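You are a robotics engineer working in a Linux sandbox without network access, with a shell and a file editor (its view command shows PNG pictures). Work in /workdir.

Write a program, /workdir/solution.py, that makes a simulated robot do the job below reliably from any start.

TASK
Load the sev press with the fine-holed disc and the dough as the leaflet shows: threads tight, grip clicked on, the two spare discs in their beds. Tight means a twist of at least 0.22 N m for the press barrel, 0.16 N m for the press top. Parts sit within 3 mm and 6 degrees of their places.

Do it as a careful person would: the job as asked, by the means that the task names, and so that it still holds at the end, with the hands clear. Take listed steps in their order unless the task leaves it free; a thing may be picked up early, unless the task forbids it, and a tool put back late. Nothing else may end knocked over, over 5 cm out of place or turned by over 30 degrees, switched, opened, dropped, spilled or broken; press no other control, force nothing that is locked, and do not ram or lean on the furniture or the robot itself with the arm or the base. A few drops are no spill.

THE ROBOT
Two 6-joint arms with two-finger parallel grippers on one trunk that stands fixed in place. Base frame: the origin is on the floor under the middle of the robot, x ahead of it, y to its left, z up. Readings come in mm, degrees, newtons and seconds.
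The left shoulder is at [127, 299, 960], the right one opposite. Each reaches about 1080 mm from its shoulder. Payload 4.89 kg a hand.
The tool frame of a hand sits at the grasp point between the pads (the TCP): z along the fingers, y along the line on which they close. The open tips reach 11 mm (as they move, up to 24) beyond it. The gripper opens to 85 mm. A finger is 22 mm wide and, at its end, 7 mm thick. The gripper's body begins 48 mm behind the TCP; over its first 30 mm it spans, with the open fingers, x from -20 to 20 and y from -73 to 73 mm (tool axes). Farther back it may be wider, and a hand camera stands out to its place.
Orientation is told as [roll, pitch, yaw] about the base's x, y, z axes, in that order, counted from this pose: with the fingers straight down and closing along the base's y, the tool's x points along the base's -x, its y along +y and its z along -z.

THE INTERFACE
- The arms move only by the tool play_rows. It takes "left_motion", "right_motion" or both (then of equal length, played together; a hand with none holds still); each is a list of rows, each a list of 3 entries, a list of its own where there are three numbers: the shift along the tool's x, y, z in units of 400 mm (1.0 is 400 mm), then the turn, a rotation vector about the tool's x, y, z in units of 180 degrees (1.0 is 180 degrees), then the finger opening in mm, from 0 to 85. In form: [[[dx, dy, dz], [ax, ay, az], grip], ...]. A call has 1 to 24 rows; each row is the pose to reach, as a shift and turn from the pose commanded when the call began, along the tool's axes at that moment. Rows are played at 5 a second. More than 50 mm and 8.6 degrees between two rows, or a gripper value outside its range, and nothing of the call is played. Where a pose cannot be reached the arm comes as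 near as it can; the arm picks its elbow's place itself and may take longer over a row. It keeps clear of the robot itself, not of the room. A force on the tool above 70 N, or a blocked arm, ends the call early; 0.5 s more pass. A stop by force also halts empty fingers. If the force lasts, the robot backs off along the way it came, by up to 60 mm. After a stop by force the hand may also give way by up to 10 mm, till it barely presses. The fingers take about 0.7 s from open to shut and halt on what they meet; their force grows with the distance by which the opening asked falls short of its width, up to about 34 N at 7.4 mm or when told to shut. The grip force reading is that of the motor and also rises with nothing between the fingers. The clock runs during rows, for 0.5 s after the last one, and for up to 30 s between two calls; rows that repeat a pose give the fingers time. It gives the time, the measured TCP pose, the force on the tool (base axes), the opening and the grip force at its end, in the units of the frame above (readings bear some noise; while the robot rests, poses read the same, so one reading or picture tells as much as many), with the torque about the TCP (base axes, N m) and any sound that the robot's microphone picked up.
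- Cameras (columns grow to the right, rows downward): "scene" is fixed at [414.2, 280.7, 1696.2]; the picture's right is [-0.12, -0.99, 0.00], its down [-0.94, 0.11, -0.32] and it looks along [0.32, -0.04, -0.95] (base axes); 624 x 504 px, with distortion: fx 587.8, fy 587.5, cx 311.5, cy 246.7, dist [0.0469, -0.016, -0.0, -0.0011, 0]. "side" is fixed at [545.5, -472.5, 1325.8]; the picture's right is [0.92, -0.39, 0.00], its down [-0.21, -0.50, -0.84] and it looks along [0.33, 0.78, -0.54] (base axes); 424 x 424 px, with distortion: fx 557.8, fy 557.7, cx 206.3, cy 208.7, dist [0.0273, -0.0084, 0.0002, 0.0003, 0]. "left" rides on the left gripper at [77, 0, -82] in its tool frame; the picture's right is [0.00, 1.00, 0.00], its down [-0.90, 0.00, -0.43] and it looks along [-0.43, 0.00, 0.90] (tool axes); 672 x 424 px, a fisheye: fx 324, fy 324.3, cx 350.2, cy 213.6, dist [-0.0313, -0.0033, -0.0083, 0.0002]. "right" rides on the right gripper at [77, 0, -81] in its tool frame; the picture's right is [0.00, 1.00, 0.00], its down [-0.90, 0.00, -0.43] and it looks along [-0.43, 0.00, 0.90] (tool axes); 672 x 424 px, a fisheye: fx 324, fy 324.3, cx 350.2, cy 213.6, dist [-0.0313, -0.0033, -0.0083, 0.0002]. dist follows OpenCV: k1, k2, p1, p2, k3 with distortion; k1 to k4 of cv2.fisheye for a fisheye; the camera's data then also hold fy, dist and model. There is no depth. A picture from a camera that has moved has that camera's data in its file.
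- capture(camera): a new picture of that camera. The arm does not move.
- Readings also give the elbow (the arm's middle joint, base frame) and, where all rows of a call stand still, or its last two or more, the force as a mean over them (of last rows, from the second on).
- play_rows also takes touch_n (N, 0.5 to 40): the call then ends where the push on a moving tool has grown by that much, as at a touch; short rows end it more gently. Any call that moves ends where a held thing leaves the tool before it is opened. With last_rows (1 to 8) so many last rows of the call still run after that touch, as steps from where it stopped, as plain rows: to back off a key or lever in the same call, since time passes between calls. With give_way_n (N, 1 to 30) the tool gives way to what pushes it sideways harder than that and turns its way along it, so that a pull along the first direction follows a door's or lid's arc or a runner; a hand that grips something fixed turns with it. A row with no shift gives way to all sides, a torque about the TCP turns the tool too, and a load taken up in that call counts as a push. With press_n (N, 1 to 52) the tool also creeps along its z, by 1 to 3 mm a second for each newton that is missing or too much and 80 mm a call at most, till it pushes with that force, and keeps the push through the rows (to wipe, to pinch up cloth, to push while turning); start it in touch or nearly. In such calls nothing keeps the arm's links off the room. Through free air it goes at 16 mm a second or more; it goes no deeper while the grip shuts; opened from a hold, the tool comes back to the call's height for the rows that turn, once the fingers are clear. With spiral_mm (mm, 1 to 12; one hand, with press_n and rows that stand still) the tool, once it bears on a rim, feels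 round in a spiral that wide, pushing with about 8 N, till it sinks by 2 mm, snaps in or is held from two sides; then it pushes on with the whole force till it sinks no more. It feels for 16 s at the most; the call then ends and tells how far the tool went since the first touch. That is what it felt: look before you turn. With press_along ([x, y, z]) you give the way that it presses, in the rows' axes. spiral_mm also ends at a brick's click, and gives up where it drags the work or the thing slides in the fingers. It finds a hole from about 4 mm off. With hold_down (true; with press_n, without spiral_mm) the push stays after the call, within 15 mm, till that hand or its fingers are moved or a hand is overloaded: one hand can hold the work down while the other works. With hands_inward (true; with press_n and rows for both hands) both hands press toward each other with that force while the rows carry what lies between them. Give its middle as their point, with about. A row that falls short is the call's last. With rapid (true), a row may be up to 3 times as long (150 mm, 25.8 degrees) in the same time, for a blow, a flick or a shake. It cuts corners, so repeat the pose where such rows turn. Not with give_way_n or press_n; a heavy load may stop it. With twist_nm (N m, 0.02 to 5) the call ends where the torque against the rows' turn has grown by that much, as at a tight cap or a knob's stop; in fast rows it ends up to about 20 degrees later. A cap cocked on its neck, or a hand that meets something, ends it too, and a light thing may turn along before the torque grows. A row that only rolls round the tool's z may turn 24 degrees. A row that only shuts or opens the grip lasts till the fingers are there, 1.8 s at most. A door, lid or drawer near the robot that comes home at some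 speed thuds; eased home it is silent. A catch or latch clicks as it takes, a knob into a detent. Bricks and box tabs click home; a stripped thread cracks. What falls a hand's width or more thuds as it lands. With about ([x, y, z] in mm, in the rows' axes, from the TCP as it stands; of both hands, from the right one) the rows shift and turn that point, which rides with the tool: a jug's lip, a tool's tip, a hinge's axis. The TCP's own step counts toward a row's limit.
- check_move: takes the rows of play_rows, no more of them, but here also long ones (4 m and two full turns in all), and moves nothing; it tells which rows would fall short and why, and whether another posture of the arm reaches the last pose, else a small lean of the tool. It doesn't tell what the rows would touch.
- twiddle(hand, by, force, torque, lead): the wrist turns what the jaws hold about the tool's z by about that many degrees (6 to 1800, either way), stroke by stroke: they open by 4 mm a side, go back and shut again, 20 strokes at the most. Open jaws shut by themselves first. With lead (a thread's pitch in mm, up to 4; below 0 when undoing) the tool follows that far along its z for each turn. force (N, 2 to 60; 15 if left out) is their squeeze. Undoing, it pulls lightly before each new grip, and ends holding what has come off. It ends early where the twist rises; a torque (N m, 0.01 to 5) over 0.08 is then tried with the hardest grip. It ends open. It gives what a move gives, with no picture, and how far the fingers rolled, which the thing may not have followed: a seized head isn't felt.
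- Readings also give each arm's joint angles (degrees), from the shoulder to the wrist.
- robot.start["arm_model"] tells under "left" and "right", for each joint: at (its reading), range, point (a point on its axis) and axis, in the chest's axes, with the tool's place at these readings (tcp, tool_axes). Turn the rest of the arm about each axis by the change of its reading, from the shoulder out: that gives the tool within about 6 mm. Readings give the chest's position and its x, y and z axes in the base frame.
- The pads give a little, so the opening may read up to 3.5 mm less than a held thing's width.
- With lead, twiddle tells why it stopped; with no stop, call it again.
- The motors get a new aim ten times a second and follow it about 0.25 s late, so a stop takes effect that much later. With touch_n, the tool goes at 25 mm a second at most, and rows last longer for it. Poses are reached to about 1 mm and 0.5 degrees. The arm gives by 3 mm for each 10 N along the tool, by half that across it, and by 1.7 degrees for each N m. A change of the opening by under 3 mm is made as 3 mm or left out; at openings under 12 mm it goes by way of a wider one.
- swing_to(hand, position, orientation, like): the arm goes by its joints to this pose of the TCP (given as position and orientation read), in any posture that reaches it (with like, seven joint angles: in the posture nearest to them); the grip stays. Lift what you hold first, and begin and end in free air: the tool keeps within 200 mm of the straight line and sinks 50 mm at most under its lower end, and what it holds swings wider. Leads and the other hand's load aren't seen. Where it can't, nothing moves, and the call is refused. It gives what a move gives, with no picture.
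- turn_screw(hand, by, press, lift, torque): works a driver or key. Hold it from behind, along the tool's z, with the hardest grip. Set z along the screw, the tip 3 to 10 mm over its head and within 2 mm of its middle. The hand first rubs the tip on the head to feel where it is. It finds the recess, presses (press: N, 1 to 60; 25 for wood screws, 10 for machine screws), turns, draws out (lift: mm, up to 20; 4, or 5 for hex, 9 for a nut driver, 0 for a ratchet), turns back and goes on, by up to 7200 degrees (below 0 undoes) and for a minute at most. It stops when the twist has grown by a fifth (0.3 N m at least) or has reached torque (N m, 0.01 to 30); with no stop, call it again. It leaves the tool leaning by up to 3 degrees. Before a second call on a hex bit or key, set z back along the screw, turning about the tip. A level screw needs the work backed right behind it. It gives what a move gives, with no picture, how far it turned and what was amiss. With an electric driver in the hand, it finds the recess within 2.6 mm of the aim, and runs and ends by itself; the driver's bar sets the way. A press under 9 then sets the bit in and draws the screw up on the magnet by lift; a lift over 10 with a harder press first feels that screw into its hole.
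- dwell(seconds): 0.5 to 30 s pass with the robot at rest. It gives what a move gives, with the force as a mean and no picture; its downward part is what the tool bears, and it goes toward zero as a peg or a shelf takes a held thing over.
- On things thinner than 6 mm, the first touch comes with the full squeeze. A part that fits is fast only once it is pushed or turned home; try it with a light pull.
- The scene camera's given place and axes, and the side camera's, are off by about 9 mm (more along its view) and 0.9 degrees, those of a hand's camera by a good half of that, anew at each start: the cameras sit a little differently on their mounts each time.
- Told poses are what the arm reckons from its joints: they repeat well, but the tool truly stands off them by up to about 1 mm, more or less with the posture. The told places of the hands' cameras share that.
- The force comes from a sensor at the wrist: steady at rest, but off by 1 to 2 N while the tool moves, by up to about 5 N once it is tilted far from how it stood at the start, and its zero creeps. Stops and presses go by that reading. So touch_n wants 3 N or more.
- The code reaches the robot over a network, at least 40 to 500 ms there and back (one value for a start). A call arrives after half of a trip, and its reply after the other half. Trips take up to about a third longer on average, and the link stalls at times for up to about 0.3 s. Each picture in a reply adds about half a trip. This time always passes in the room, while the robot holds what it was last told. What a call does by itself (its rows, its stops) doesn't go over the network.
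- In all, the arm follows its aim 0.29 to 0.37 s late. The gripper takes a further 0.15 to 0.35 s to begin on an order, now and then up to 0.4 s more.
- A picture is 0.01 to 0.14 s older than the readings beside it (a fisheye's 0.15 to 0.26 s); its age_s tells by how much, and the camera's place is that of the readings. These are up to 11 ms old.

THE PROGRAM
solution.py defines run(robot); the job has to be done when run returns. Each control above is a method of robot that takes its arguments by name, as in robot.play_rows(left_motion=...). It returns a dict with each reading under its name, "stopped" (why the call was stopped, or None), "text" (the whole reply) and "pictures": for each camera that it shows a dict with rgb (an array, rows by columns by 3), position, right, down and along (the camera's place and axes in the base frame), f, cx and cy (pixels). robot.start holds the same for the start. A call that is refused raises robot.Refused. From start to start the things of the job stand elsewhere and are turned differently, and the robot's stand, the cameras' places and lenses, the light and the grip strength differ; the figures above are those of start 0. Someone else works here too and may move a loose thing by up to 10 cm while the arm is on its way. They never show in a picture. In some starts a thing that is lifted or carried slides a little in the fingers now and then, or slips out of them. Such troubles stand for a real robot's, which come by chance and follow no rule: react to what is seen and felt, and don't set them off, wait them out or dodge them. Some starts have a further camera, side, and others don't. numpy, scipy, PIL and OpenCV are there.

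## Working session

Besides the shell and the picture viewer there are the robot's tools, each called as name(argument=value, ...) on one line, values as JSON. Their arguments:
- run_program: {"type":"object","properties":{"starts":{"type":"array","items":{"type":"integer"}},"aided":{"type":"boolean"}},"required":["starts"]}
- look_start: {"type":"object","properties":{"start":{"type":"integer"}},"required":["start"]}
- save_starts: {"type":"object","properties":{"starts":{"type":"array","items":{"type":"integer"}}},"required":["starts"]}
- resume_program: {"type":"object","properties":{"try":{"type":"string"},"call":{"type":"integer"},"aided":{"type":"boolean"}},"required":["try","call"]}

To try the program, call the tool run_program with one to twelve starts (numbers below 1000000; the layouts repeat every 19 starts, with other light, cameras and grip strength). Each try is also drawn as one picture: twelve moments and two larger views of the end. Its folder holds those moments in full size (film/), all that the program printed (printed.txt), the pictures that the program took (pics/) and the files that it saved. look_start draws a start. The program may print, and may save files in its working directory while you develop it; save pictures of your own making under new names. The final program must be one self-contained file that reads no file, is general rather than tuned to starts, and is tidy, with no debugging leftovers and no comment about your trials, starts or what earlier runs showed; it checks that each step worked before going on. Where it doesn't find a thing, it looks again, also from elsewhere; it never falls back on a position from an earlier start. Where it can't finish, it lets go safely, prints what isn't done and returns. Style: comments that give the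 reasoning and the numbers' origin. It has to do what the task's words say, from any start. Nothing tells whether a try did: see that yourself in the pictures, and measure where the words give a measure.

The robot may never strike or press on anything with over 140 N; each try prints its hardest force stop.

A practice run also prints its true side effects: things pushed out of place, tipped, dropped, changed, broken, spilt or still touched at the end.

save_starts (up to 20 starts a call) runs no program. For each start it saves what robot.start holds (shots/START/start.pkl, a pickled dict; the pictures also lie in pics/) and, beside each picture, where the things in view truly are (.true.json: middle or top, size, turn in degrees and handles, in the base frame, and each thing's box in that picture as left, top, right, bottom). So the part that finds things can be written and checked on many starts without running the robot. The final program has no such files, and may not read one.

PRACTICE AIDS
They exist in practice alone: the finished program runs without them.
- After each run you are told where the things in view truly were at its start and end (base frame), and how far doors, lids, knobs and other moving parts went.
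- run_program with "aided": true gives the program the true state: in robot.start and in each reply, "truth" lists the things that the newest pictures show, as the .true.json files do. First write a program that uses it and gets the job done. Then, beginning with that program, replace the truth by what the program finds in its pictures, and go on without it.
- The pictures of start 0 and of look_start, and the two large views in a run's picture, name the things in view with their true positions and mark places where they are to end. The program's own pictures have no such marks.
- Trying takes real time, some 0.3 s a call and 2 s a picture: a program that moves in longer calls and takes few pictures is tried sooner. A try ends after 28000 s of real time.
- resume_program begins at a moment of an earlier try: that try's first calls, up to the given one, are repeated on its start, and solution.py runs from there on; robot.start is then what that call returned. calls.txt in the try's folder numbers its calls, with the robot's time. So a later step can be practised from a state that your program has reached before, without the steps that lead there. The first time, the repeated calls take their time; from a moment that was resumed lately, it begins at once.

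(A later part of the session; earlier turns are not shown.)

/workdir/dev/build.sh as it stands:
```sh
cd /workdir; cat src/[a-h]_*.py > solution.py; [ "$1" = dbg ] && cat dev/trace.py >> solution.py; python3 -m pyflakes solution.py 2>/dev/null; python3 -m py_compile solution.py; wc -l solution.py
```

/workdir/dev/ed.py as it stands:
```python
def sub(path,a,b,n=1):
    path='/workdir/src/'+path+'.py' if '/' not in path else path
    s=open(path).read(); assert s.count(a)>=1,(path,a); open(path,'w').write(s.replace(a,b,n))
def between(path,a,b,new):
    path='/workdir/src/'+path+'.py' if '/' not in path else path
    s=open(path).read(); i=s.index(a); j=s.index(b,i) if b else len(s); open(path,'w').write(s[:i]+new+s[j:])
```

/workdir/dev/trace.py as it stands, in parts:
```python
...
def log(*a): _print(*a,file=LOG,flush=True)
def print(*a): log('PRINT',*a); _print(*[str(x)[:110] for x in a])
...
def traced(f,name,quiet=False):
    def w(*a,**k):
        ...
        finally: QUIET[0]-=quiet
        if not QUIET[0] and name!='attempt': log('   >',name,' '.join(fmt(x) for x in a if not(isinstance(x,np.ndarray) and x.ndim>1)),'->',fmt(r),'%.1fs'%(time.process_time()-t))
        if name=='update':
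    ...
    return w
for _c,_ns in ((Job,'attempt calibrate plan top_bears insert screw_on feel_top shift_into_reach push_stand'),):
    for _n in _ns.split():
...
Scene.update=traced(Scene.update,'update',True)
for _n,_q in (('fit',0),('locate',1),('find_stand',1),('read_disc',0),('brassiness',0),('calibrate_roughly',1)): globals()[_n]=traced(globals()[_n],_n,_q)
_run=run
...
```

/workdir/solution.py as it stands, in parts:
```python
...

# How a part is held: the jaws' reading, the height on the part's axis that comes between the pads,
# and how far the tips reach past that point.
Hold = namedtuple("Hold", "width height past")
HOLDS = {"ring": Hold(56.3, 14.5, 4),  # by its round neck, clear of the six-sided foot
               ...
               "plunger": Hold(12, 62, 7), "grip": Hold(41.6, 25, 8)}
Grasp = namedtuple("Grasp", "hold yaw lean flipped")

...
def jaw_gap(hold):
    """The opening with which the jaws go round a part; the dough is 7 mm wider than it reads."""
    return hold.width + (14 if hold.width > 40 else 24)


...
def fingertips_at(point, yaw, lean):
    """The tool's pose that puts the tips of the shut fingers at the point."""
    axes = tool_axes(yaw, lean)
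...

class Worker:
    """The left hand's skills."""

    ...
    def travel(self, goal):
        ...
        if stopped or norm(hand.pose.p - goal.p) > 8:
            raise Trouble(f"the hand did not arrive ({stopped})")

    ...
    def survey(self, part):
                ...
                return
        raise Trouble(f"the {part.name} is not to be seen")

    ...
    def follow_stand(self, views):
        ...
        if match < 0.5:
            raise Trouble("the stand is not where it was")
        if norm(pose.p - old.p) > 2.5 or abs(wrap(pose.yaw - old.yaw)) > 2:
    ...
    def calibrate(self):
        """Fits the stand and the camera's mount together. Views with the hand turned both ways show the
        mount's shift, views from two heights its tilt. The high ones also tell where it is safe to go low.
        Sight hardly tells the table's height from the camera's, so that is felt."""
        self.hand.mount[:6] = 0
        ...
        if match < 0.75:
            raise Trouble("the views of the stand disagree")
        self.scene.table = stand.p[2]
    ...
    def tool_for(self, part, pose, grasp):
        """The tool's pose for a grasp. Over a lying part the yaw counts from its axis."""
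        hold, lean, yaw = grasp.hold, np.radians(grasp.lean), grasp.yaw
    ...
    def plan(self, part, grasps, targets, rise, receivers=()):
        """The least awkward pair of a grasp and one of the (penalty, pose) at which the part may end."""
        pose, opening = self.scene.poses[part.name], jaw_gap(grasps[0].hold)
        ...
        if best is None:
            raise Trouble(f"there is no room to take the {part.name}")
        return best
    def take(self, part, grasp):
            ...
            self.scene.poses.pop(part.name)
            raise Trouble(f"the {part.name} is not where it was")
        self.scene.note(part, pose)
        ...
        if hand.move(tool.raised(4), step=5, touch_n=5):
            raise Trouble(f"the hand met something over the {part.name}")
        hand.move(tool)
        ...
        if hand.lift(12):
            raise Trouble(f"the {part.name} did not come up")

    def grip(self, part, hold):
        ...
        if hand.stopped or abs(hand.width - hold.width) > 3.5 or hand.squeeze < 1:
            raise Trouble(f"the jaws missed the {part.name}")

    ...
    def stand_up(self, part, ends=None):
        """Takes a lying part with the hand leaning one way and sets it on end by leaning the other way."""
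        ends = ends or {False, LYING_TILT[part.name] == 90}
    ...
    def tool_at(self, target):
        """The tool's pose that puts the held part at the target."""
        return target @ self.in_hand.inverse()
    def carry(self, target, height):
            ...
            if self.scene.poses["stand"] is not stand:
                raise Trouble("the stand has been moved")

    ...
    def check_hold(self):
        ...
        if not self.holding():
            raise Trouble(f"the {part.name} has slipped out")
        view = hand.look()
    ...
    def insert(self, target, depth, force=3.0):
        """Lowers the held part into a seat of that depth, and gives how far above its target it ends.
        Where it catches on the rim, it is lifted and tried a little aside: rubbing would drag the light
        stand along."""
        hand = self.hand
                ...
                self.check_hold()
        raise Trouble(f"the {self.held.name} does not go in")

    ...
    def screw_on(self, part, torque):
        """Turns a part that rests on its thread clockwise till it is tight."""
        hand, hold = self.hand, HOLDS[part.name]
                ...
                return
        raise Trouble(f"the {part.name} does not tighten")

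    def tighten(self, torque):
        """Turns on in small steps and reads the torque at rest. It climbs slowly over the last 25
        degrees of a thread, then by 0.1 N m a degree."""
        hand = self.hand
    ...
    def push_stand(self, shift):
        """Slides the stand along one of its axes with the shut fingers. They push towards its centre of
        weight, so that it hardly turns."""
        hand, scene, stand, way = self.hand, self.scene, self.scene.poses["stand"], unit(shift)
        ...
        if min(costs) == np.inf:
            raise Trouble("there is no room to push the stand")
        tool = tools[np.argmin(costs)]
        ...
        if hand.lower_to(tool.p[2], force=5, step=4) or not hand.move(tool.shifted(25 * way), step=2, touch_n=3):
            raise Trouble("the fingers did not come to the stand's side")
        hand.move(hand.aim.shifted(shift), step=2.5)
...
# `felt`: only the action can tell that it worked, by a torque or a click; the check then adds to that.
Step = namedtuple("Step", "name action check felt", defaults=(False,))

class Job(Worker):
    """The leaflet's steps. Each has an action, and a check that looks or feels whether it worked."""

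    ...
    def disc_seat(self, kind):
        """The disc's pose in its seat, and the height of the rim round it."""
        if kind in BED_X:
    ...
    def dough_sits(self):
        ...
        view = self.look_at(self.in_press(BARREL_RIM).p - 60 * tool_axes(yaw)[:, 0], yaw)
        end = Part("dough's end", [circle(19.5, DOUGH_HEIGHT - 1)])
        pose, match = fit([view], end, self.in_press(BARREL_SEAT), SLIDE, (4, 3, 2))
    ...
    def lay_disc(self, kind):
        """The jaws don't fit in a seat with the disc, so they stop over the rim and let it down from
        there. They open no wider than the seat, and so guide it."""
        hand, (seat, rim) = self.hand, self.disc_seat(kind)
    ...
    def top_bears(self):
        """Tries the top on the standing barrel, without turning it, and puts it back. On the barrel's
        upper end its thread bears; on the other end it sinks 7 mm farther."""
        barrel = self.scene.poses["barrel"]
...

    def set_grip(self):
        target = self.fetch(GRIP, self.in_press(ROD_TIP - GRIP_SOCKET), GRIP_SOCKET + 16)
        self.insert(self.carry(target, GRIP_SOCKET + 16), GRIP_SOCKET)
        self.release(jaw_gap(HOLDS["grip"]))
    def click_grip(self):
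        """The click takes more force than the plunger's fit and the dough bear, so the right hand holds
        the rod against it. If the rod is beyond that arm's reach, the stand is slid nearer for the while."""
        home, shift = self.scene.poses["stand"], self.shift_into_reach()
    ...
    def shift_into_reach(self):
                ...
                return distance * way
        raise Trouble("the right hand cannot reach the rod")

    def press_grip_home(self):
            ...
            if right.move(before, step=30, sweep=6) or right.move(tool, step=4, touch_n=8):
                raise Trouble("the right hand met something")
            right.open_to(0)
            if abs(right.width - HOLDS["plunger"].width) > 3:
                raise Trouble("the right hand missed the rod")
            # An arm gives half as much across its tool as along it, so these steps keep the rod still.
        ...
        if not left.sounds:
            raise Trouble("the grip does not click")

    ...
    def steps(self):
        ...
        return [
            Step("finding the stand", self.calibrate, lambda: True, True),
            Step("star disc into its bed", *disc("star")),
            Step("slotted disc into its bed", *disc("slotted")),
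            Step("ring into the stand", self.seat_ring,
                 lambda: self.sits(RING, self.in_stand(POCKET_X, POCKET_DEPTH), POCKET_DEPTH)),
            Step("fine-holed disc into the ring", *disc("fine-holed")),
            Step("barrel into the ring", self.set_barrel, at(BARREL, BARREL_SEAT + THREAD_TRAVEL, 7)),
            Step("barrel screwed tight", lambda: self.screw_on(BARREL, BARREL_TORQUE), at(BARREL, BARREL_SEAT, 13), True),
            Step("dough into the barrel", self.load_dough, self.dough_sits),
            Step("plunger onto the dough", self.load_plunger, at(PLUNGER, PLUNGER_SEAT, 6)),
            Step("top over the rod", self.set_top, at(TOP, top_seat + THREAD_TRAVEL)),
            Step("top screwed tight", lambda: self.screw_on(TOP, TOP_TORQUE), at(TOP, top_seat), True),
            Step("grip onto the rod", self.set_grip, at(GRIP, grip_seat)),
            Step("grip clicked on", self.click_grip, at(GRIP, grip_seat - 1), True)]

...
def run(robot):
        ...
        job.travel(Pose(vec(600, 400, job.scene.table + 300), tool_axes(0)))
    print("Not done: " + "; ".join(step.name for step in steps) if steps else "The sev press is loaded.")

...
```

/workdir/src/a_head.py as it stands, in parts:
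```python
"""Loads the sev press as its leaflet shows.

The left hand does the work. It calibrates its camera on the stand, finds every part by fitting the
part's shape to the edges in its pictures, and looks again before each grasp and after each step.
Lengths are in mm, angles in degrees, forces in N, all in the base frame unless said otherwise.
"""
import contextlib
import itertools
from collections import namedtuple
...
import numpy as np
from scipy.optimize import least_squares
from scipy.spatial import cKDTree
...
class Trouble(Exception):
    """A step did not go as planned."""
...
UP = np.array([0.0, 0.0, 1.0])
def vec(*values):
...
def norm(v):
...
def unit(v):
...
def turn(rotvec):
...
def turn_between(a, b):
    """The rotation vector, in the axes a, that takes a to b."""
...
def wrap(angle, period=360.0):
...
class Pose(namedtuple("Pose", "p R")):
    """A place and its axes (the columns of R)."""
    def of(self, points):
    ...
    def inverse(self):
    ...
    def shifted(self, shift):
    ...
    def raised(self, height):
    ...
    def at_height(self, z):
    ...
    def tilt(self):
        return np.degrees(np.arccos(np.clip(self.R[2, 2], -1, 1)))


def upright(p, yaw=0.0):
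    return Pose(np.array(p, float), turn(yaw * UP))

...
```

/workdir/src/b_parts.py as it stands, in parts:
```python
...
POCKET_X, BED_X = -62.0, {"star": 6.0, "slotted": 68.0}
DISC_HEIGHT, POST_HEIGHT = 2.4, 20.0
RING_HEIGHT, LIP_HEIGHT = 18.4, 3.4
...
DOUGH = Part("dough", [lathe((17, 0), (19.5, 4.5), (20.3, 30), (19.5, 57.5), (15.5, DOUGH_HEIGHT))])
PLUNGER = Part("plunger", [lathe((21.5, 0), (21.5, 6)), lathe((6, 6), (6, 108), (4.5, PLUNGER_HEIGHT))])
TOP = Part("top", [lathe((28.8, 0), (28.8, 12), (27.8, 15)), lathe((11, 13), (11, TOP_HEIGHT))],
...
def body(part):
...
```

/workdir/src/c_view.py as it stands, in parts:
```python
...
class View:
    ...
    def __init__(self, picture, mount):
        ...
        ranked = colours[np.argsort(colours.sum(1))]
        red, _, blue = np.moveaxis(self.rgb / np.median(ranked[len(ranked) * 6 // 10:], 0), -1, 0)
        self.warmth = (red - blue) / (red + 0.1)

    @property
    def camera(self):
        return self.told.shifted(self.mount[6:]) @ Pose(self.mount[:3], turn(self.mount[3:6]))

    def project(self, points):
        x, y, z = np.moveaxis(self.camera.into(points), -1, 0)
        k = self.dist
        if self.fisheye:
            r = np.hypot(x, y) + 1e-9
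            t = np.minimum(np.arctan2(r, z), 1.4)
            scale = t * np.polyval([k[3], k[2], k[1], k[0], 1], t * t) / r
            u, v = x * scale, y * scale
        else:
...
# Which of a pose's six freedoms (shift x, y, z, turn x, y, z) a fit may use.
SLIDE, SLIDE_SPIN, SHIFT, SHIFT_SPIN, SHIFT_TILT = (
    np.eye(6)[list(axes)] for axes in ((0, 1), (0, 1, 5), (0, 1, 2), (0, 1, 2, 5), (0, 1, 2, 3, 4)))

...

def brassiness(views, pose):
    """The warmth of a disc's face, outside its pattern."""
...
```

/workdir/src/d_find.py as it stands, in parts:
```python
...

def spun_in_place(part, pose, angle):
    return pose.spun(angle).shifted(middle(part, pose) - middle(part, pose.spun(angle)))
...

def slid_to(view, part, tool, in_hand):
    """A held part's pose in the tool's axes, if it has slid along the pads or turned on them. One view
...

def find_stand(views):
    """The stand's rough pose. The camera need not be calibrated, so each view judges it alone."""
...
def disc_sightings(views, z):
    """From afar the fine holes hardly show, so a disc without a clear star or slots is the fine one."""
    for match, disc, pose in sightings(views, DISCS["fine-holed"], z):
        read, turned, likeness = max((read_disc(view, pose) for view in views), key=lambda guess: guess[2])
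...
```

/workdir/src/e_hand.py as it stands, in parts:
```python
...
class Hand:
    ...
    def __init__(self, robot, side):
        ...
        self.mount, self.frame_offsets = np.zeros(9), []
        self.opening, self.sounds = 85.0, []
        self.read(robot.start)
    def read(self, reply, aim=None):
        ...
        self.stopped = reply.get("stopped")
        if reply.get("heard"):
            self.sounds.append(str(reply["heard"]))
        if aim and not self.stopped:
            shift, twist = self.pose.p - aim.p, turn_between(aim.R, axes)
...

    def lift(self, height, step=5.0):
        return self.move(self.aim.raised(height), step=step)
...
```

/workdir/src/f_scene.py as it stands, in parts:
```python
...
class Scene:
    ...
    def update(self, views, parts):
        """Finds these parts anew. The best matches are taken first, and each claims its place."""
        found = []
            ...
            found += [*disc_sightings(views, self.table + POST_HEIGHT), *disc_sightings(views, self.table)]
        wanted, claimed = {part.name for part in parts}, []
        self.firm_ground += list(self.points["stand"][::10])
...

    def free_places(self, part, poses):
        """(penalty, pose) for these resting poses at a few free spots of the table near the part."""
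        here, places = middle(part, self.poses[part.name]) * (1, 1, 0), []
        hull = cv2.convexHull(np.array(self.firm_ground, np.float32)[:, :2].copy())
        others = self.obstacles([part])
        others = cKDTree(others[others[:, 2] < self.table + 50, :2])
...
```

View /workdir/tmp/a.png

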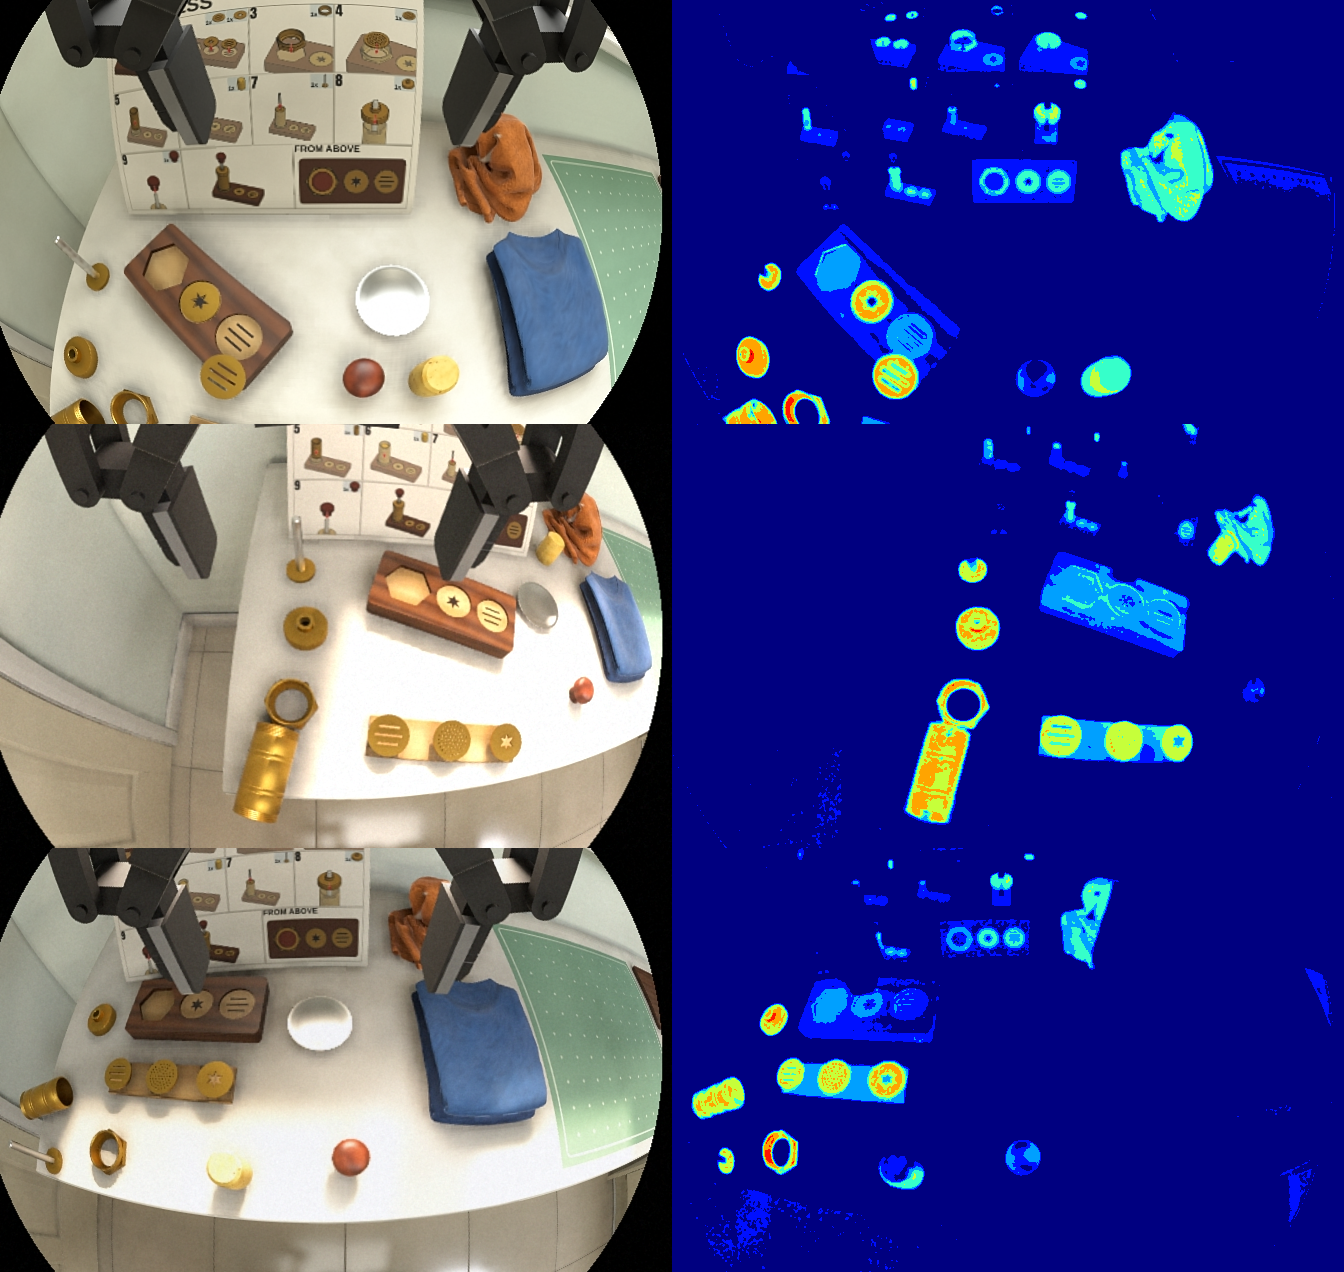

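```bash
cd /workdir && cat > tmp/e.py <<'E'
exec(open('/workdir/dev/ed.py').read())
between('a_head','"""Loads','import contextlib','''"""Loads the sev press as its leaflet shows.

The left hand calibrates its camera on the stand, finds every part by fitting the part's shape to the
edges in its pictures, and looks again before each grasp and after each step. The right hand only
holds the plunger's rod while the grip is clicked on.
Lengths are in mm, angles in degrees, forces in N, all in the base frame unless said otherwise.
"""
''')
sub('a_head','from scipy.optimize','from scipy import ndimage\nfrom scipy.optimize')
sub('a_head','''def upright(p''','''    @property
    def heading(self):
        """The way that the z axis leans."""
        return np.degrees(np.arctan2(self.R[1, 2], self.R[0, 2]))

    @property
    def tipping(self):
        """The least turn that takes the vertical to the z axis."""
        return turn(self.tilt * unit(np.cross(UP, self.R[:, 2])))


def upright(p''')
sub('a_head','''-1, 1)))


    @property
    def heading''','''-1, 1)))

    @property
    def heading''')
sub('b_parts','DISC_HEIGHT, POST_HEIGHT = 2.4, 20.0','DISC_HEIGHT, BOARD_HEIGHT, POST_HEIGHT = 2.4, 10.0, 20.0  # the discs come on the posts of a board')
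sub('b_parts','PLUNGER = Part(','SQUEEZED_DOUGH = DOUGH._replace(solids=[DOUGH.solids[0] * (1, 0.87, 1)])\nPLUNGER = Part(')
sub('c_view','''        red, _, blue =''','''        red, green, blue =''')
sub('c_view','''        self.warmth = (red - blue) / (red + 0.1)
''','''        self.warmth, self.yellowness = (red - blue) / (red + 0.1), (green - blue) / (green + 0.1)
''')
between('c_view','def brassiness',None,'')
between('d_find','def slid_to','def find_stand','''def stray_spots(views, table):
    """The middles of the yellow things on which the views agree, up to the barrel's size, largest first.
    The woods' yellowness stays under 0.3; brass has 0.4 to 0.6, the dough a little less."""
    cells = GRID[::2, ::2, None] + np.outer(table + np.arange(0, 160, 4), UP)
    votes = 0.0
    for view in views:
        pixels = view.project(cells.reshape(len(cells), -1, 3))
        votes = votes + sample(view.usable, pixels) * np.interp(sample(view.yellowness, pixels), (0.25, 0.4), (-2, 1))
    labels, count = ndimage.label(ndimage.binary_dilation(votes.reshape(cells.shape[:3]) > 1.3))
    blobs = sorted((cells[labels == n + 1] for n in range(count)), key=len, reverse=True)
    return [blob.mean(0) for blob in blobs if 25 < np.ptp(blob[:, :2], axis=0).max() < 140]


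def locate_anyhow(views, part, spot, table):
    """The pose of a part that has fallen, however it lies, and its match. The spot is the middle of its
    first solid. What lies flat on something of known height is set on that exactly."""
    found = []
    for tilt in range(0, 61 if is_disc(part) else 181, 15):
        turns = itertools.product(np.linspace(0, 360, int(24 * np.sin(np.radians(tilt))) + 1, endpoint=False),
                                  (0, 20, 40) if part is RING else (0,))
        axes = [turn(yaw * UP) @ turn(vec(0, tilt, 0)) @ turn(spin * UP) for yaw, spin in turns]
        guess = search(views, part, [Pose(spot - R @ part.solids[0].mean(0), R) for R in axes], 12, 3.0, np.eye(3))
        found.append(fit(views, part, guess, np.eye(6), (8, 5, 3, 2, 2)))
    pose, match = max(found, key=lambda candidate: candidate[1])
    if part in (BARREL, DOUGH) and pose.tilt > 90:
        pose = end_for_end(part, pose)
    for z in table + vec(0, BOARD_HEIGHT, POST_HEIGHT, STAND_HEIGHT):
        if pose.tilt < 3 and abs(pose.p[2] - z) < 2:
            return fit(views, part, upright(pose.p, pose.yaw).at_height(z), SLIDE_SPIN)[0], match
    if is_lying(pose):
        pose = Pose(pose.p, turn(pose.heading * UP) @ turn(vec(0, pose.tilt, 0)))
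    return pose, match


def slid_to(view, part, tool, in_hand):
    """A held part's pose in the tool's axes, after it may have slid along the pads or turned on them."""
    ways, pads, believed = tool.R.T, vec(0, 0, 10), tool @ in_hand
    shifts = np.c_[ways, np.zeros((3, 3))]
    guesses = [tool @ Pose(pads, turn(vec(0, angle, 0))) @ in_hand.shifted(-pads) for angle in range(-12, 13, 2)]
    near, near_match = fit([view], part, believed, shifts, (3, 2, 2))
    seen, match = fit([view], part, search([view], part, guesses, 10, 1.0, ways[[0, 2]]),
                      np.vstack([shifts, np.r_[0, 0, 0, ways[1]]]), (3, 2, 2))
    if match < near_match + 0.1:
        seen, match = near, near_match
    # One view errs by up to 2.5 mm along its rays, so only a change across them counts.
    old, new = believed.of(body(part)), seen.of(body(part))
    across = norm(np.cross(new - old, unit(old - view.camera.p))).max()
    return tool.inverse() @ seen if match > 0.7 and across > 1.6 else in_hand


''')
sub('d_find','def spun_in_place','''def end_for_end(part, pose):
    """A part whose ends look alike, described with the other end as its underside."""
    return pose @ Pose(body(part)[:, 2].max() * UP, turn(vec(180, 0, 0)))


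def spun_in_place''')
sub('d_find','if part in (BARREL, DOUGH) and','if LYING_TILT.get(part.name) == 90 and')
sub('c_view','''SLIDE, SLIDE_SPIN, SHIFT, SHIFT_SPIN, SHIFT_TILT = (
    np.eye(6)[list(axes)] for axes in ((0, 1), (0, 1, 5), (0, 1, 2), (0, 1, 2, 5), (0, 1, 2, 3, 4)))''','''SLIDE, SLIDE_SPIN, SHIFT, SHIFT_SPIN = (np.eye(6)[axes] for axes in ([0, 1], [0, 1, 5], [0, 1, 2], [0, 1, 2, 5]))''')
sub('f_scene','''        hull = cv2.convexHull(np.array(self.firm_ground, np.float32)[:, :2].copy())
''','''        ground = np.array(self.firm_ground)[:, :2]
        # The table stands square to the robot to within a few degrees, that is 20 mm over this area.
        box = corners(np.array([(ground.min(0) + 20, ground.max(0) - 20)]))[0]
        hull = cv2.convexHull(np.vstack([ground, box]).astype(np.float32))
''')
sub('e_hand','''    def lift(self''','''    def push_to(self, z, force):
        """Pushes down to that height, with no more than this force. The arm gives, so it takes a few goes."""
        for _ in range(5):
            if self.pose.p[2] > z:
                self.lower_to(z - 1, force, step=3)
        self.lift(np.clip(self.force[2] / 2, 0, 8))

    def lift(self''')
E
python3 tmp/e.py
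cat > src/g_work.py <<'E'
# ---------------------------------------------------------------- taking, carrying and fitting

# How a part is held: the jaws' reading, the height on the part's axis that comes between the pads,
# and how far the tips reach past that point.
Hold = namedtuple("Hold", "width height past")
HOLDS = {"ring": Hold(56.3, 14.5, 4),  # by its round neck, clear of the six-sided foot
         "barrel": Hold(49.5, 90, 15),  # any deeper, and its rim would meet the knuckles
         "dough": Hold(33.8, 48, 10),  # that squeezes with 3.5 N, half of what dents it
         "plunger": Hold(12, 97, 12),
         "top": Hold(57.3, 12, 2.5),  # barely, since the rod comes up through it towards the palm
         "grip": Hold(41.6, 25, 10),
         **{disc.name: Hold(48.8, 1.2, 3.2) for disc in DISCS.values()}}
LYING_HOLDS = {"barrel": Hold(49.5, 66, 8), "dough": Hold(33.8, 36, 8),
               "plunger": Hold(12, 62, 7), "grip": Hold(41.6, 25, 8)}
DEEP_TOP_HOLD = Hold(57.3, 8, 5)  # for when there is no rod
Grasp = namedtuple("Grasp", "hold yaw lean flipped", defaults=(0, False))

# Place, yaw and lean of the tool for seeing the table's working area from 300 mm above it.
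VIEWPOINTS = [((700, 400), 0, 0), ((700, 100), 0, 0), ((870, 130), 0, 10), ((880, 400), 0, 5)]
OTHER_VIEWPOINTS = [((790, 440), -70, -10), ((780, 230), -70, -5), ((760, 100), 70, -5), ((760, 440), 70, 0)]
# Where a part that has caught on a rim is tried next; the seats have about 0.9 mm of play.
FEELING_OFFSETS = np.vstack([np.zeros(3), circle(1.0, 0, corners=6), circle(2.0, 0, corners=12)])
PITCH = 2.0  # of both threads
LOADED_STAND_CENTRE = (-25, 0, 14)  # the press, in the pocket, weighs nearly as much as the stand
STAND_RECESSES = STAND._replace(solids=[])  # these are sharp, while its outer edges are rounded


def as_grasped(part, pose, grasp):
    """The same part in the same place; end for end if the grasp is flipped, and turned like the hand if
    it is round and stands."""
    if grasp.flipped:
        return end_for_end(part, pose)
    return pose if part.period or is_lying(pose) else Pose(pose.p, pose.tipping @ turn(grasp.yaw * UP))


def jaw_gap(hold):
    """The opening with which the jaws go round a part; the dough is 7 mm wider than it reads."""
    return hold.width + (14 if hold.width > 40 else 24)


def fingertips_at(point, yaw, lean):
    """The tool's pose that puts the tips of the shut fingers at the point."""
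    axes = tool_axes(yaw, lean)
    return Pose(point - tip_reach(0) * axes[:, 2], axes)


class Worker:
    """The left hand's skills."""

    def __init__(self, robot):
        self.hand, self.scene = Hand(robot, "left"), Scene()
        self.loose = [*DISCS.values(), RING, BARREL, DOUGH, PLUNGER, TOP, GRIP]
        self.fitted = [STAND]
        self.held = None  # the part in the hand
        self.in_hand = self.taken_from = None  # its pose in the tool's axes, and where it stood
        self.failed_yaw = {}  # of each part's last grasp that didn't hold

    # ---- moving and looking

    def travel(self, goal):
        hand = self.hand
        load = self.in_hand.of(body(self.held)) if self.held else None
        stopped = hand.play(self.scene.route(hand.pose, goal, max(hand.width, hand.opening), load))
        if stopped or norm(hand.pose.p - goal.p) > 8:
            raise Trouble(f"the hand did not arrive ({stopped})")

    def look_from(self, tool, room):
        """A picture with the open hand at that pose, or so much higher that it has this room."""
        while self.scene.clearance(within_reach(tool), 85, self.scene.obstacles()) < room:
            tool = tool.raised(8)
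        if self.scene.clearance(self.hand.pose, 85, self.scene.obstacles()) < 4:
            self.hand.lift(25, step=8)  # the fingers have no room to open down there
        self.hand.opening = 85
        self.travel(within_reach(tool))
        return self.hand.look()

    def overview(self, viewpoints, height=300.0):
        return [self.look_from(Pose(vec(*place, self.scene.table + height), tool_axes(yaw, lean)), 18)
                for place, yaw, lean in viewpoints]

    def inspect(self, point, yaws=(-60, 60)):
        """Close views from unlike sides, beginning with the nearest."""
        yaws = sorted(yaws, key=lambda yaw: abs(yaw - self.hand.pose.yaw))
        return [self.look_from(Pose(point + 45 * UP, tool_axes(yaw)), 18) for yaw in yaws]

    def calibrate(self):
        """Fits the stand and the camera's mount together. Views with the hand turned both ways show the
        mount's shift, views from two heights its tilt. The high ones also tell where it is safe to go low.
        Sight hardly tells the table's height from the camera's, so that is felt."""
        self.hand.mount[:6], self.scene = 0, Scene()
        far = self.overview(VIEWPOINTS)
        try:
            stand = find_stand(far)
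        except Trouble:
            far = self.overview(OTHER_VIEWPOINTS)
            stand = find_stand(far)
        x, y, _ = stand.p
        views = self.overview([((x, y + 17), 90, 0), ((x - 40, y), 0, 20), ((x, y - 17), -90, 0)], 200)
        stand, match = calibrate_roughly(far + views, stand)
        if match < 0.75:
            raise Trouble("the views of the stand disagree")
        self.scene.table = stand.p[2]
        self.scene.note(STAND, stand)
        self.scene.update(far, [*self.loose, LEAFLET])
        views += self.inspect(stand.p + (STAND_HEIGHT + 10) * UP, (-90, 0, 90))
        flat_spot = stand.of((np.mean([*BED_X.values()]), 32, STAND_HEIGHT))
        stand = stand.raised(self.feel_top(flat_spot))
        self.hand.lift(25)
        stand, match = fit(views, STAND_RECESSES, stand, SLIDE_SPIN, (8, 6, 4, 3, 2, 2), calibrate=True)
        if match < 0.7:
            raise Trouble("the views of the stand disagree")
        self.scene.shift_table(stand.p[2] - self.scene.table)
        self.scene.note(STAND, stand)

    def hide(self, views, parts):
        for view, part in itertools.product(views, parts):
            if part.name in self.scene.poses:
                view.hide(self.scene.poses[part.name].of(body(part)))

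    def find(self, part):
        """The part's pose. If that isn't known, the table is looked over, from other sides too."""
        for viewpoints in (VIEWPOINTS, OTHER_VIEWPOINTS):
            if part.name not in self.scene.poses:
                self.survey(part, self.overview(viewpoints))
        if part.name not in self.scene.poses:
            raise Trouble(f"the {part.name} is not to be seen")
        return self.scene.poses[part.name]

    def survey(self, part, views):
        """Finds the loose parts anew. If this one isn't clearly at rest on the table, it may have fallen
        onto something, so each place where it might be gets a close look."""
        scene = self.scene
        self.follow_stand(views)
        matches = scene.update(views, self.loose)
        if matches.get(part.name, 0) > 0.8 and not is_disc(part):
            return
        spots = [scene.poses[part.name].of(part.solids[0].mean(0))] if part.name in matches else []
        scene.poses.pop(part.name, None)
        self.hide(views, self.loose)
        for spot in spots + stray_spots(views, scene.table)[:3]:
            close = self.inspect(spot + (10 + body(part)[:, 2].max()) * UP)
            self.hide(close, [other for other in self.fitted if not is_disc(other) and other is not STAND])
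            pose, match = locate_anyhow(close, part, spot, scene.table)
            if is_disc(part):
                read, pose, _ = max((read_disc(view, pose) for view in close), key=lambda guess: guess[2])
                match *= read is part
            if match > LEAST_MATCH:
                return scene.note(part, pose)

    def follow_stand(self, views):
        """Tells whether the stand has been moved, by more than such views err, and if so notes where to."""
        old = self.scene.poses["stand"]
        self.hide(views, self.fitted[1:])
        pose, match = locate(views, STAND, old)
        if match < LEAST_MATCH:
            guesses = likely_places(views, STAND, resting(STAND, self.scene.table), 3)
            pose, match = max((locate(views, STAND, g) for g in guesses if abs(wrap(g.yaw - old.yaw)) < 90),
                              key=lambda found: found[1], default=(old, 0))
        if match < 0.5:
            raise Trouble("the stand is not where it was")
        moved = norm(pose.p - old.p) > 4 or abs(wrap(pose.yaw - old.yaw)) > 2.5
        if moved:
            self.move_stand(pose)
        return moved

    def move_stand(self, pose):
        change = pose @ self.scene.poses["stand"].inverse()
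        for part in self.fitted:
            self.scene.note(part, change @ self.scene.poses[part.name])

    # ---- taking a part

    def tool_for(self, part, pose, grasp):
        """The tool's pose for a grasp. Over a lying part the yaw counts from its axis."""
        hold, lean = grasp.hold, np.radians(grasp.lean)
        point = as_grasped(part, pose, grasp).of((0, 0, hold.height))
        corner = hold.past * np.cos(lean) + 11 * abs(np.sin(lean))  # of a tip, below that point
        if is_lying(pose):
            axes = tool_axes(wrap(grasp.yaw + pose.heading), grasp.lean)
        else:
            axes = pose.tipping @ tool_axes(grasp.yaw, grasp.lean)
            point[2] += corner - hold.past
        floor = pose.of(body(part))[:, 2].min()
        if not (is_disc(part) and abs(floor - self.scene.table - POST_HEIGHT) < 0.5):  # a post is narrower
            point[2] = max(point[2], floor + 0.3 + corner)
        return Pose(point - (tip_reach(hold.width) - hold.past) * axes[:, 2], axes)

    def plan(self, part, grasps, targets, rise, receivers=()):
        """The least awkward pair of a grasp and one of the (penalty, pose) at which the part may end."""
        pose, opening = self.scene.poses[part.name], jaw_gap(grasps[0].hold)
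        round_part, round_target = self.scene.obstacles([part]), self.scene.obstacles([part, *receivers])
        tools = [self.tool_for(part, pose, grasp) for grasp in grasps]
        # The hand comes straight down, so its jaws have to be nearly level.
        costs = vec(*(self.scene.cost(t, opening, round_part, 45) if abs(t.R[2, 1]) < 0.15 else np.inf for t in tools))
        if part.name in self.failed_yaw:
            costs += [15 * np.cos(np.radians(tool.yaw - self.failed_yaw[part.name])) ** 2 for tool in tools]
        least, best = np.inf, None
        for index in np.argsort(costs):
            tool_on_part = as_grasped(part, pose, grasps[index]).inverse() @ tools[index]
            for penalty, target in targets:
                if costs[index] + penalty + 8 < least:  # no pose costs less than 8
                    total = costs[index] + penalty + self.scene.cost(target @ tool_on_part, opening, round_target, rise)
                    if total < least:
                        least, best = total, (grasps[index], target)
        if best is None:
            raise Trouble(f"there is no room to take the {part.name}")
        return best

    def confirm(self, part, views):
        """Notes where the part is now, since it may have been moved."""
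        pose, match = locate(views, part, self.scene.poses.pop(part.name))
        if is_disc(part):
            read, pose, likeness = read_disc(views[0], pose)
            match *= read is part and likeness > 0.3
        if match < LEAST_MATCH - 0.1:  # less will do where it is expected
            raise Trouble(f"the {part.name} is not where it was")
        self.scene.note(part, pose)
        return pose

    def take(self, part, grasp):
        hand = self.hand
        hover = self.tool_for(part, self.scene.poses[part.name], grasp)
        pose = self.confirm(part, [self.look_from(hover.at_height(self.scene.points[part.name][:, 2].max() + 42), 8)])
        tool = self.tool_for(part, pose, grasp)
        hand.opening = jaw_gap(grasp.hold)
        hand.move(within_reach(tool.at_height(hand.pose.p[2])), step=2)
        if hand.move(tool.raised(4), step=5, touch_n=5):
            raise Trouble(f"the hand met something over the {part.name}")
        # The tips reach 3 mm farther as they shut on a disc, and mustn't jam on what it lies on.
        if is_disc(part) and hand.lower_to(tool.p[2] - 4):
            pose = pose.at_height(hand.pose.p[2] - tip_reach(hand.width)) if pose.tilt < 1 else pose
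            tool = tool.at_height(hand.pose.p[2] + 3.2)
        hand.move(tool)
        self.grip(part, grasp.hold)
        self.taken_from = as_grasped(part, pose, grasp)
        in_hand = hand.pose.inverse() @ self.taken_from
        self.in_hand = in_hand.shifted(in_hand.of((0, 0, grasp.hold.height)) * (0, -1, 0))  # the jaws centre it
        self.held = part
        self.scene.forget(part)
        if hand.lift(12):
            raise Trouble(f"the {part.name} did not come up")

    def grip(self, part, hold):
        hand = self.hand
        if part is DOUGH:  # one short stroke from just clear of it, so that the jaws meet it slowly
            hand.open_to(42.5)
            hand.opening = hold.width
            hand.play([hand.aim.raised(1)] * 2)
        else:
            hand.open_to(hold.width - 9)  # 7.4 mm short gives the full force
        if hand.stopped or abs(hand.width - hold.width) > 3.5 or hand.squeeze < 1:
            self.failed_yaw[part.name] = hand.pose.yaw
            hand.open_to(jaw_gap(hold))
            raise Trouble(f"the jaws missed the {part.name}")

    def fetch(self, part, seat, rise, hold=None, receivers=None):
        """Takes the part in a way that suits its seat, and carries it to so far above that. Gives the seat,
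        turned as the part is."""
        if is_lying(self.find(part)):
            self.stand_up(part)
        leans = (0,) if is_disc(part) else (0, 10, 20, 30)  # leaning lengthens the reach by 4 mm a degree
        grasps = [Grasp(hold or HOLDS[part.name], yaw, lean) for yaw in range(-150, 151, 10) for lean in leans]
        targets = [(0, seat.spun(angle)) for angle in range(0, 360, part.period or 20)]
        grasp, target = self.plan(part, grasps, targets, rise, receivers or self.fitted)
        self.take(part, grasp)
        self.carry(target, rise)
        return target

    def stand_up(self, part, ends=None):
        """Takes a lying part with the hand leaning one way and sets it on end by leaning the other way."""
        grasps = [Grasp(LYING_HOLDS[part.name], yaw, lean, flipped) for yaw in (0, 180)
                  for lean in (-55, -45, -30, 30) for flipped in ends or {False, LYING_TILT[part.name] == 90}]
        poses = [upright(self.scene.table * UP, yaw) for yaw in range(0, 360, 30)]
        self.tip_over(part, grasps, self.scene.free_places(part, poses))

    def turn_over(self, part):
        """Sets a part on its other end. Over the table the hand can lean through 90 degrees only, so the
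        part is laid down in between, where the second grasp has room too."""
        scene, hold = self.scene, LYING_HOLDS[part.name]
        lying, others, targets = resting(part, scene.table, 90)[0], scene.obstacles([part]), []
        for penalty, pose in scene.free_places(part, [lying.spun(yaw) for yaw in range(0, 360, 30)]):
            tools = [self.tool_for(part, pose, Grasp(hold, yaw, lean, True)) for yaw, lean in ((0, 30), (180, -45))]
            penalty += min(scene.cost(tool, jaw_gap(hold), others, 45) for tool in tools)
            targets += [(penalty, pose), (penalty, pose @ upright((0, 0, 0), 180))]
        grasps = [Grasp(hold, yaw, lean) for yaw in range(-150, 151, 30) for lean in (-55, -45, 30, 45)]
        self.tip_over(part, grasps, targets)
        self.stand_up(part, [True])

    def tip_over(self, part, grasps, targets):
        grasp, target = self.plan(part, grasps, targets, 60)
        self.take(part, grasp)
        self.put_down(target)

    # ---- with a part in the hand

    def holding(self):
        hand = self.hand
        return self.held and hand.squeeze > 1 and (self.held is DOUGH or hand.width > hand.opening + 3)

    def tool_at(self, target):
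        """The tool's pose that puts the held part at the target."""
        return target @ self.in_hand.inverse()

    def check_hold(self):
        """Feels that the part is still held and looks how. Gives the view, without the part."""
        hand, part = self.hand, self.held
        if not self.holding():
            raise Trouble(f"the {part.name} has slipped out")
        view = hand.look()
        self.in_hand = slid_to(view, SQUEEZED_DOUGH if part is DOUGH else part, hand.pose, self.in_hand)
        if is_disc(part) and part.period:
            read, pose, _ = read_disc(view, hand.pose @ self.in_hand)
            self.in_hand = hand.pose.inverse() @ pose if read is part else self.in_hand
        view.hide((hand.pose @ self.in_hand).of(body(part)))
        return view

    def carry(self, target, height):
        self.travel(within_reach(self.tool_at(target.raised(height))))
        view = self.check_hold()
        if over_stand(self.scene.poses["stand"], target.p) and self.follow_stand([view]):
            raise Trouble("the stand has been moved")

    def insert(self, target, depth):
        """Lowers the held part into a seat of that depth, and gives how far above its target it ends.
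        Where it catches on the rim, it is lifted and tried a little aside: rubbing would drag the light
        stand along."""
        hand = self.hand
        for count, offset in enumerate(FEELING_OFFSETS):
            tool = self.tool_at(target)
            hand.settle(tool.raised(depth + 3).shifted(offset), self.in_hand.p)
            if self.holding():
                hand.lower_to(tool.p[2] - (3 if self.held is DOUGH else 5))
            short = hand.pose.p[2] - tool.p[2]
            if short < depth / 2 and self.holding():
                return short
            hand.lift(3)
            if count % 6 == 0 or not self.holding():
                self.check_hold()
        raise Trouble(f"the {self.held.name} does not go in")

    def put_down(self, target):
        hand, part = self.hand, self.held
        self.carry(target, 22)
        tool = self.tool_at(target)
        hand.move(tool.raised(7), step=5)
        # The lightly held dough slides in the jaws sooner than it is felt.
        met = hand.lower_to(tool.p[2] - (2 if part is DOUGH else 6)) or part is DOUGH
        if not met or not self.holding():
            raise Trouble(f"the {part.name} was not set down")
        self.scene.note(part, target)
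        self.release()

    def release(self, by=14.0):
        self.hand.open_to(self.hand.width + by)
        self.held = None

    def let_go(self):
        """After trouble: puts what is still held back where it stood, or failing that, right below."""
        if self.holding():
            with contextlib.suppress(Trouble):
                self.put_down(self.taken_from)
        if self.holding():
            self.hand.lower_to(self.scene.table, step=3)
        if self.held:
            self.release()

    # ---- turning and pushing

    def screw_on(self, part, torque):
        """Turns a part that rests on its thread clockwise till it is tight."""
        hand, hold = self.hand, HOLDS[part.name]
        tool = self.tool_for(part, self.scene.poses[part.name], Grasp(hold, 150))
        hand.opening = jaw_gap(hold)
        self.travel(within_reach(tool.at_height(hand.pose.p[2])))
        if hand.move(tool.raised(3), step=5, touch_n=5):
            raise Trouble(f"the hand met something over the {part.name}")
        for _ in range(8):  # three turns seat it, and it may take one more to catch the thread
            hand.settle(tool)
            self.grip(part, hold)
            height = hand.pose.p[2]
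            # The thread runs at 0.04 N m; a regrip alone changes the reading by up to 0.1.
            seated = hand.move(hand.aim.spun(-250), sweep=6, press_n=5, twist_nm=0.14)
            tool = tool.raised(-np.clip(height - hand.pose.p[2], 0, PITCH * 250 / 360))
            tight = seated and self.tighten(torque)
            hand.open_to(jaw_gap(hold))
            hand.lift(3)  # takes back the push
            if tight:
                return
        raise Trouble(f"the {part.name} does not tighten")

    def tighten(self, torque):
        """Turns on in small steps and reads the torque at rest. It climbs slowly over the last 25
        degrees of a thread, then by 0.1 N m a degree."""
        hand = self.hand
        end = max(hand.pose.yaw - 70, -155)
        while hand.torque[2] < torque and hand.pose.yaw > end:
            angle = -4 if hand.torque[2] < 0.18 else -1.5
            hand.play([hand.aim.spun(angle / 2)] + [hand.aim.spun(angle)] * 2)
        return hand.torque[2] >= torque

    def feel_top(self, point):
        """Sets the shut fingertips on what should end at this point. Gives how much higher they meet it;
        they go 8 mm lower at most."""
        hand = self.hand
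        tools = [fingertips_at(point, 0, lean) for lean in (0, 3, 6, 10)]
        tool = next((t for t in tools if stretch(t.raised(10)) < FULL_STRETCH), tools[-1])
        self.travel(within_reach(tool.raised(32)))
        hand.open_to(0)
        if not hand.move(tool.raised(6), step=5, touch_n=3):
            hand.lower_to(tool.p[2] - 8)
        return hand.pose.p[2] - tool.p[2]

    def push_stand(self, shift):
        """Slides the stand along one of its axes with the shut fingers. They push towards its centre of
        weight, so that it hardly turns."""
        hand, scene, stand = self.hand, self.scene, self.scene.poses["stand"]
        inward = max([*np.eye(3)[:2], *-np.eye(3)[:2]], key=lambda axis: stand.R @ axis @ shift)
        way = stand.R @ inward
        shift = way * (way @ shift)
        face = stand.of(np.where(inward, -inward * (STAND_LENGTH, STAND_WIDTH, 0) / 2, LOADED_STAND_CENTRE))
        tools = [fingertips_at(face - 24 * way, yaw, lean)
                 for yaw in range(-150, 151, 15) for lean in range(-30, 31, 15)]
        near, far = scene.obstacles() - 10 * way, scene.obstacles(self.fitted) - shift
        costs = [scene.cost(tool, 0, np.vstack([near, far]), 40) for tool in tools]
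        if min(costs) == np.inf:
            raise Trouble("there is no room to push the stand")
        tool = tools[np.argmin(costs)]
        self.travel(within_reach(tool.at_height(hand.pose.p[2])))
        hand.open_to(0)
        self.travel(tool.raised(30))
        if hand.lower_to(tool.p[2], force=5, step=4) or not hand.move(tool.shifted(25 * way), step=2, touch_n=3):
            raise Trouble("the fingers did not come to the stand's side")
        hand.move(hand.aim.shifted(shift + 6 * way), step=2.5)  # the arm gives 6 mm before the stand slides
        self.move_stand(stand.shifted(shift))
        hand.move(hand.aim.shifted(-15 * way), step=4)
        self.travel(within_reach(hand.pose.at_height(stand.p[2] + 260)))
        self.follow_stand(self.inspect(stand.p + shift + 150 * UP))


E
cat > src/h_job.py <<'E'
# ---------------------------------------------------------------- the job

# Heights above the ring's underside. Each thread first bears 6 mm (three turns) short of its seat.
THREAD_TRAVEL = 6.0
TOP_SKIRT, GRIP_SOCKET = 11.0, 12.5  # how far each goes over what it is put on
BARREL_SEAT = LIP_HEIGHT + DISC_HEIGHT
BARREL_RIM = BARREL_SEAT + BARREL_HEIGHT
PLUNGER_SEAT = BARREL_SEAT + DOUGH_HEIGHT
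PLUNGER_LEFT_AT = PLUNGER_SEAT + 12  # clear of the dough, even if the rod has slid in the jaws
ROD_TIP = PLUNGER_SEAT + PLUNGER_HEIGHT
TOP_SEAT, GRIP_SEAT = BARREL_RIM - TOP_SKIRT, ROD_TIP - GRIP_SOCKET
ROD_HOLD = TOP_SEAT + TOP_HEIGHT + 16  # where a 22 mm finger fits between top and grip
# Twice what counts as tight (0.22 and 0.16 N m), since the reading includes friction elsewhere.
BARREL_TORQUE, TOP_TORQUE = 0.5, 0.38

# `felt`: only the action can tell that it worked, by a torque or a click; the check then adds to that.
Step = namedtuple("Step", "name action check felt", defaults=(False,))


class Job(Worker):
    """The leaflet's steps. Each has an action, and a check that looks or feels whether it worked."""

    def __init__(self, robot):
        super().__init__(robot)
        self.right = Hand(robot, "right")
        self.barrel_righted = self.clicked = False
        self.stand_home = None

    def in_stand(self, x, depth):
        return self.scene.poses["stand"] @ upright((x, 0, STAND_HEIGHT - depth))

    def in_press(self, height):
        return self.scene.poses["ring"].raised(height)

    def disc_seat(self, kind):
        """The disc's pose in its seat, and the height of the rim round it."""
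        if kind in BED_X:
            return self.in_stand(BED_X[kind], BED_DEPTH), self.in_stand(0, 0).p[2]
        return self.in_press(LIP_HEIGHT), self.in_press(RING_HEIGHT).p[2]

    # ---- checks

    def seat_views(self, part, seat):
        self.scene.points["seat"] = seat.of(surface(part))
        views = self.inspect(seat.p + body(part)[:, 2].max() * UP)
        del self.scene.points["seat"]
        return views

    def accept(self, part, pose):
        if part in self.loose:
            self.loose.remove(part)
            self.fitted.append(part)
        self.scene.note(part, pose)

    def check_seat(self, part, seat, buried=0.0, slack=2.2):
        """Sees that the part is at its seat's height, and takes the press's axis from it."""
        views, shape = self.seat_views(part, seat), above(part, buried)
        pose, match = fit(views, shape, search(views, shape, [seat], 3 + slack, ways=np.eye(3)), SHIFT)
        if match < 0.5 or abs(pose.p[2] - seat.p[2]) > slack:
            self.follow_stand(views)
            raise Trouble(f"the {part.name} is not in its place")
        self.accept(part, pose.at_height(seat.p[2]))
        self.scene.note(RING, pose.at_height(self.scene.poses["ring"].p[2]))

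    def check_disc(self, kind):
        """Feels that the disc lies flat in its seat. The bare seat is 2.4 mm lower; a disc that rides on
        the rim is 2 mm higher at its middle, and is nudged in."""
        disc, (seat, rim) = DISCS[kind], self.disc_seat(kind)
        self.travel(Pose(seat.p + 75 * UP, tool_axes(0)))
        excess = self.feel_top(seat.p + DISC_HEIGHT * UP)
        if excess > 1.3:
            self.centre_disc(seat.at_height(rim).p)
            excess = self.feel_top(seat.p + DISC_HEIGHT * UP)
        self.hand.lift(25, step=8)
        if abs(excess) > 1.3:
            raise Trouble(f"the {disc.name} is not in its place")
        self.accept(disc, seat)
        if disc.period:
            self.align_disc(disc, seat)

    def check_dough(self):
        """Looks down the bore for the dough's upper end."""
        seat, yaw = self.in_press(BARREL_SEAT), self.hand.pose.yaw
        self.scene.points["seat"] = self.in_press(BARREL_RIM - 30).of(surface(DOUGH))  # it might have stuck
        view = self.look_from(Pose(self.in_press(BARREL_RIM + 45).p - 70 * tool_axes(yaw)[:, 0], tool_axes(yaw)), 10)
        del self.scene.points["seat"]
        _, match = locate([view], Part("dough's end", [circle(19.5, DOUGH_HEIGHT - 1)]), seat, 3)
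        if match < 0.55:
            raise Trouble("the dough is not in its place")
        self.accept(DOUGH, seat)

    # ---- actions

    def lay_disc(self, kind):
        """The jaws don't fit in a seat with the disc, so they stop over the rim and let it down from
        there. They open no wider than the seat, and so guide it."""
        hand, (seat, rim) = self.hand, self.disc_seat(kind)
        target = self.fetch(DISCS[kind], seat.at_height(rim + 2), 22)
        tool = self.tool_at(target).at_height(rim + tip_reach(hand.width))
        hand.move(tool.raised(5), step=5)
        hand.settle(tool.raised(1), self.in_hand.p, within=0.45)
        self.release(3.2)
        hand.lift(10)

    def centre_disc(self, point):
        """Shuts the jaws to the seat's width, just over its rim, along two ways."""
        hand = self.hand
        for yaw in (-45, 45):
            tool = Pose(point + (tip_reach(50) + 0.7) * UP, tool_axes(yaw))
            self.travel(tool.raised(25))
            hand.open_to(75)
            if not hand.move(tool, step=3, touch_n=3):
                hand.open_to(50)
                hand.open_to(56)

    def align_disc(self, disc, seat):
        """Turns a disc, with the fingertips on its face, till it lies like the pattern drawn in its bed."""
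        hand = self.hand
        for _ in range(3):
            view = self.look_from(Pose(seat.p + 50 * UP, tool_axes(0)), 10)
            read, pose, _ = read_disc(view, locate([view], disc, seat, 2)[0])
            error = wrap(pose.yaw - seat.yaw, disc.period)
            if read is not disc or abs(error) < 3.5:
                return
            self.feel_top(seat.p + DISC_HEIGHT * UP)
            hand.play([hand.aim] * 4, press_n=5)
            hand.move(hand.aim.spun(-error), sweep=2, press_n=5)
            hand.lift(25)

    def seat_ring(self):
        self.insert(self.fetch(RING, self.in_stand(POCKET_X, POCKET_DEPTH), 28), POCKET_DEPTH)
        self.release(10)

    def top_bears(self):
        """Tries the top on the standing barrel, without turning it, and puts it back. On the barrel's
        upper end its thread bears; on the other end it sinks on."""
        barrel = self.confirm(BARREL, self.inspect(self.scene.poses["barrel"].p + BARREL_HEIGHT * UP))
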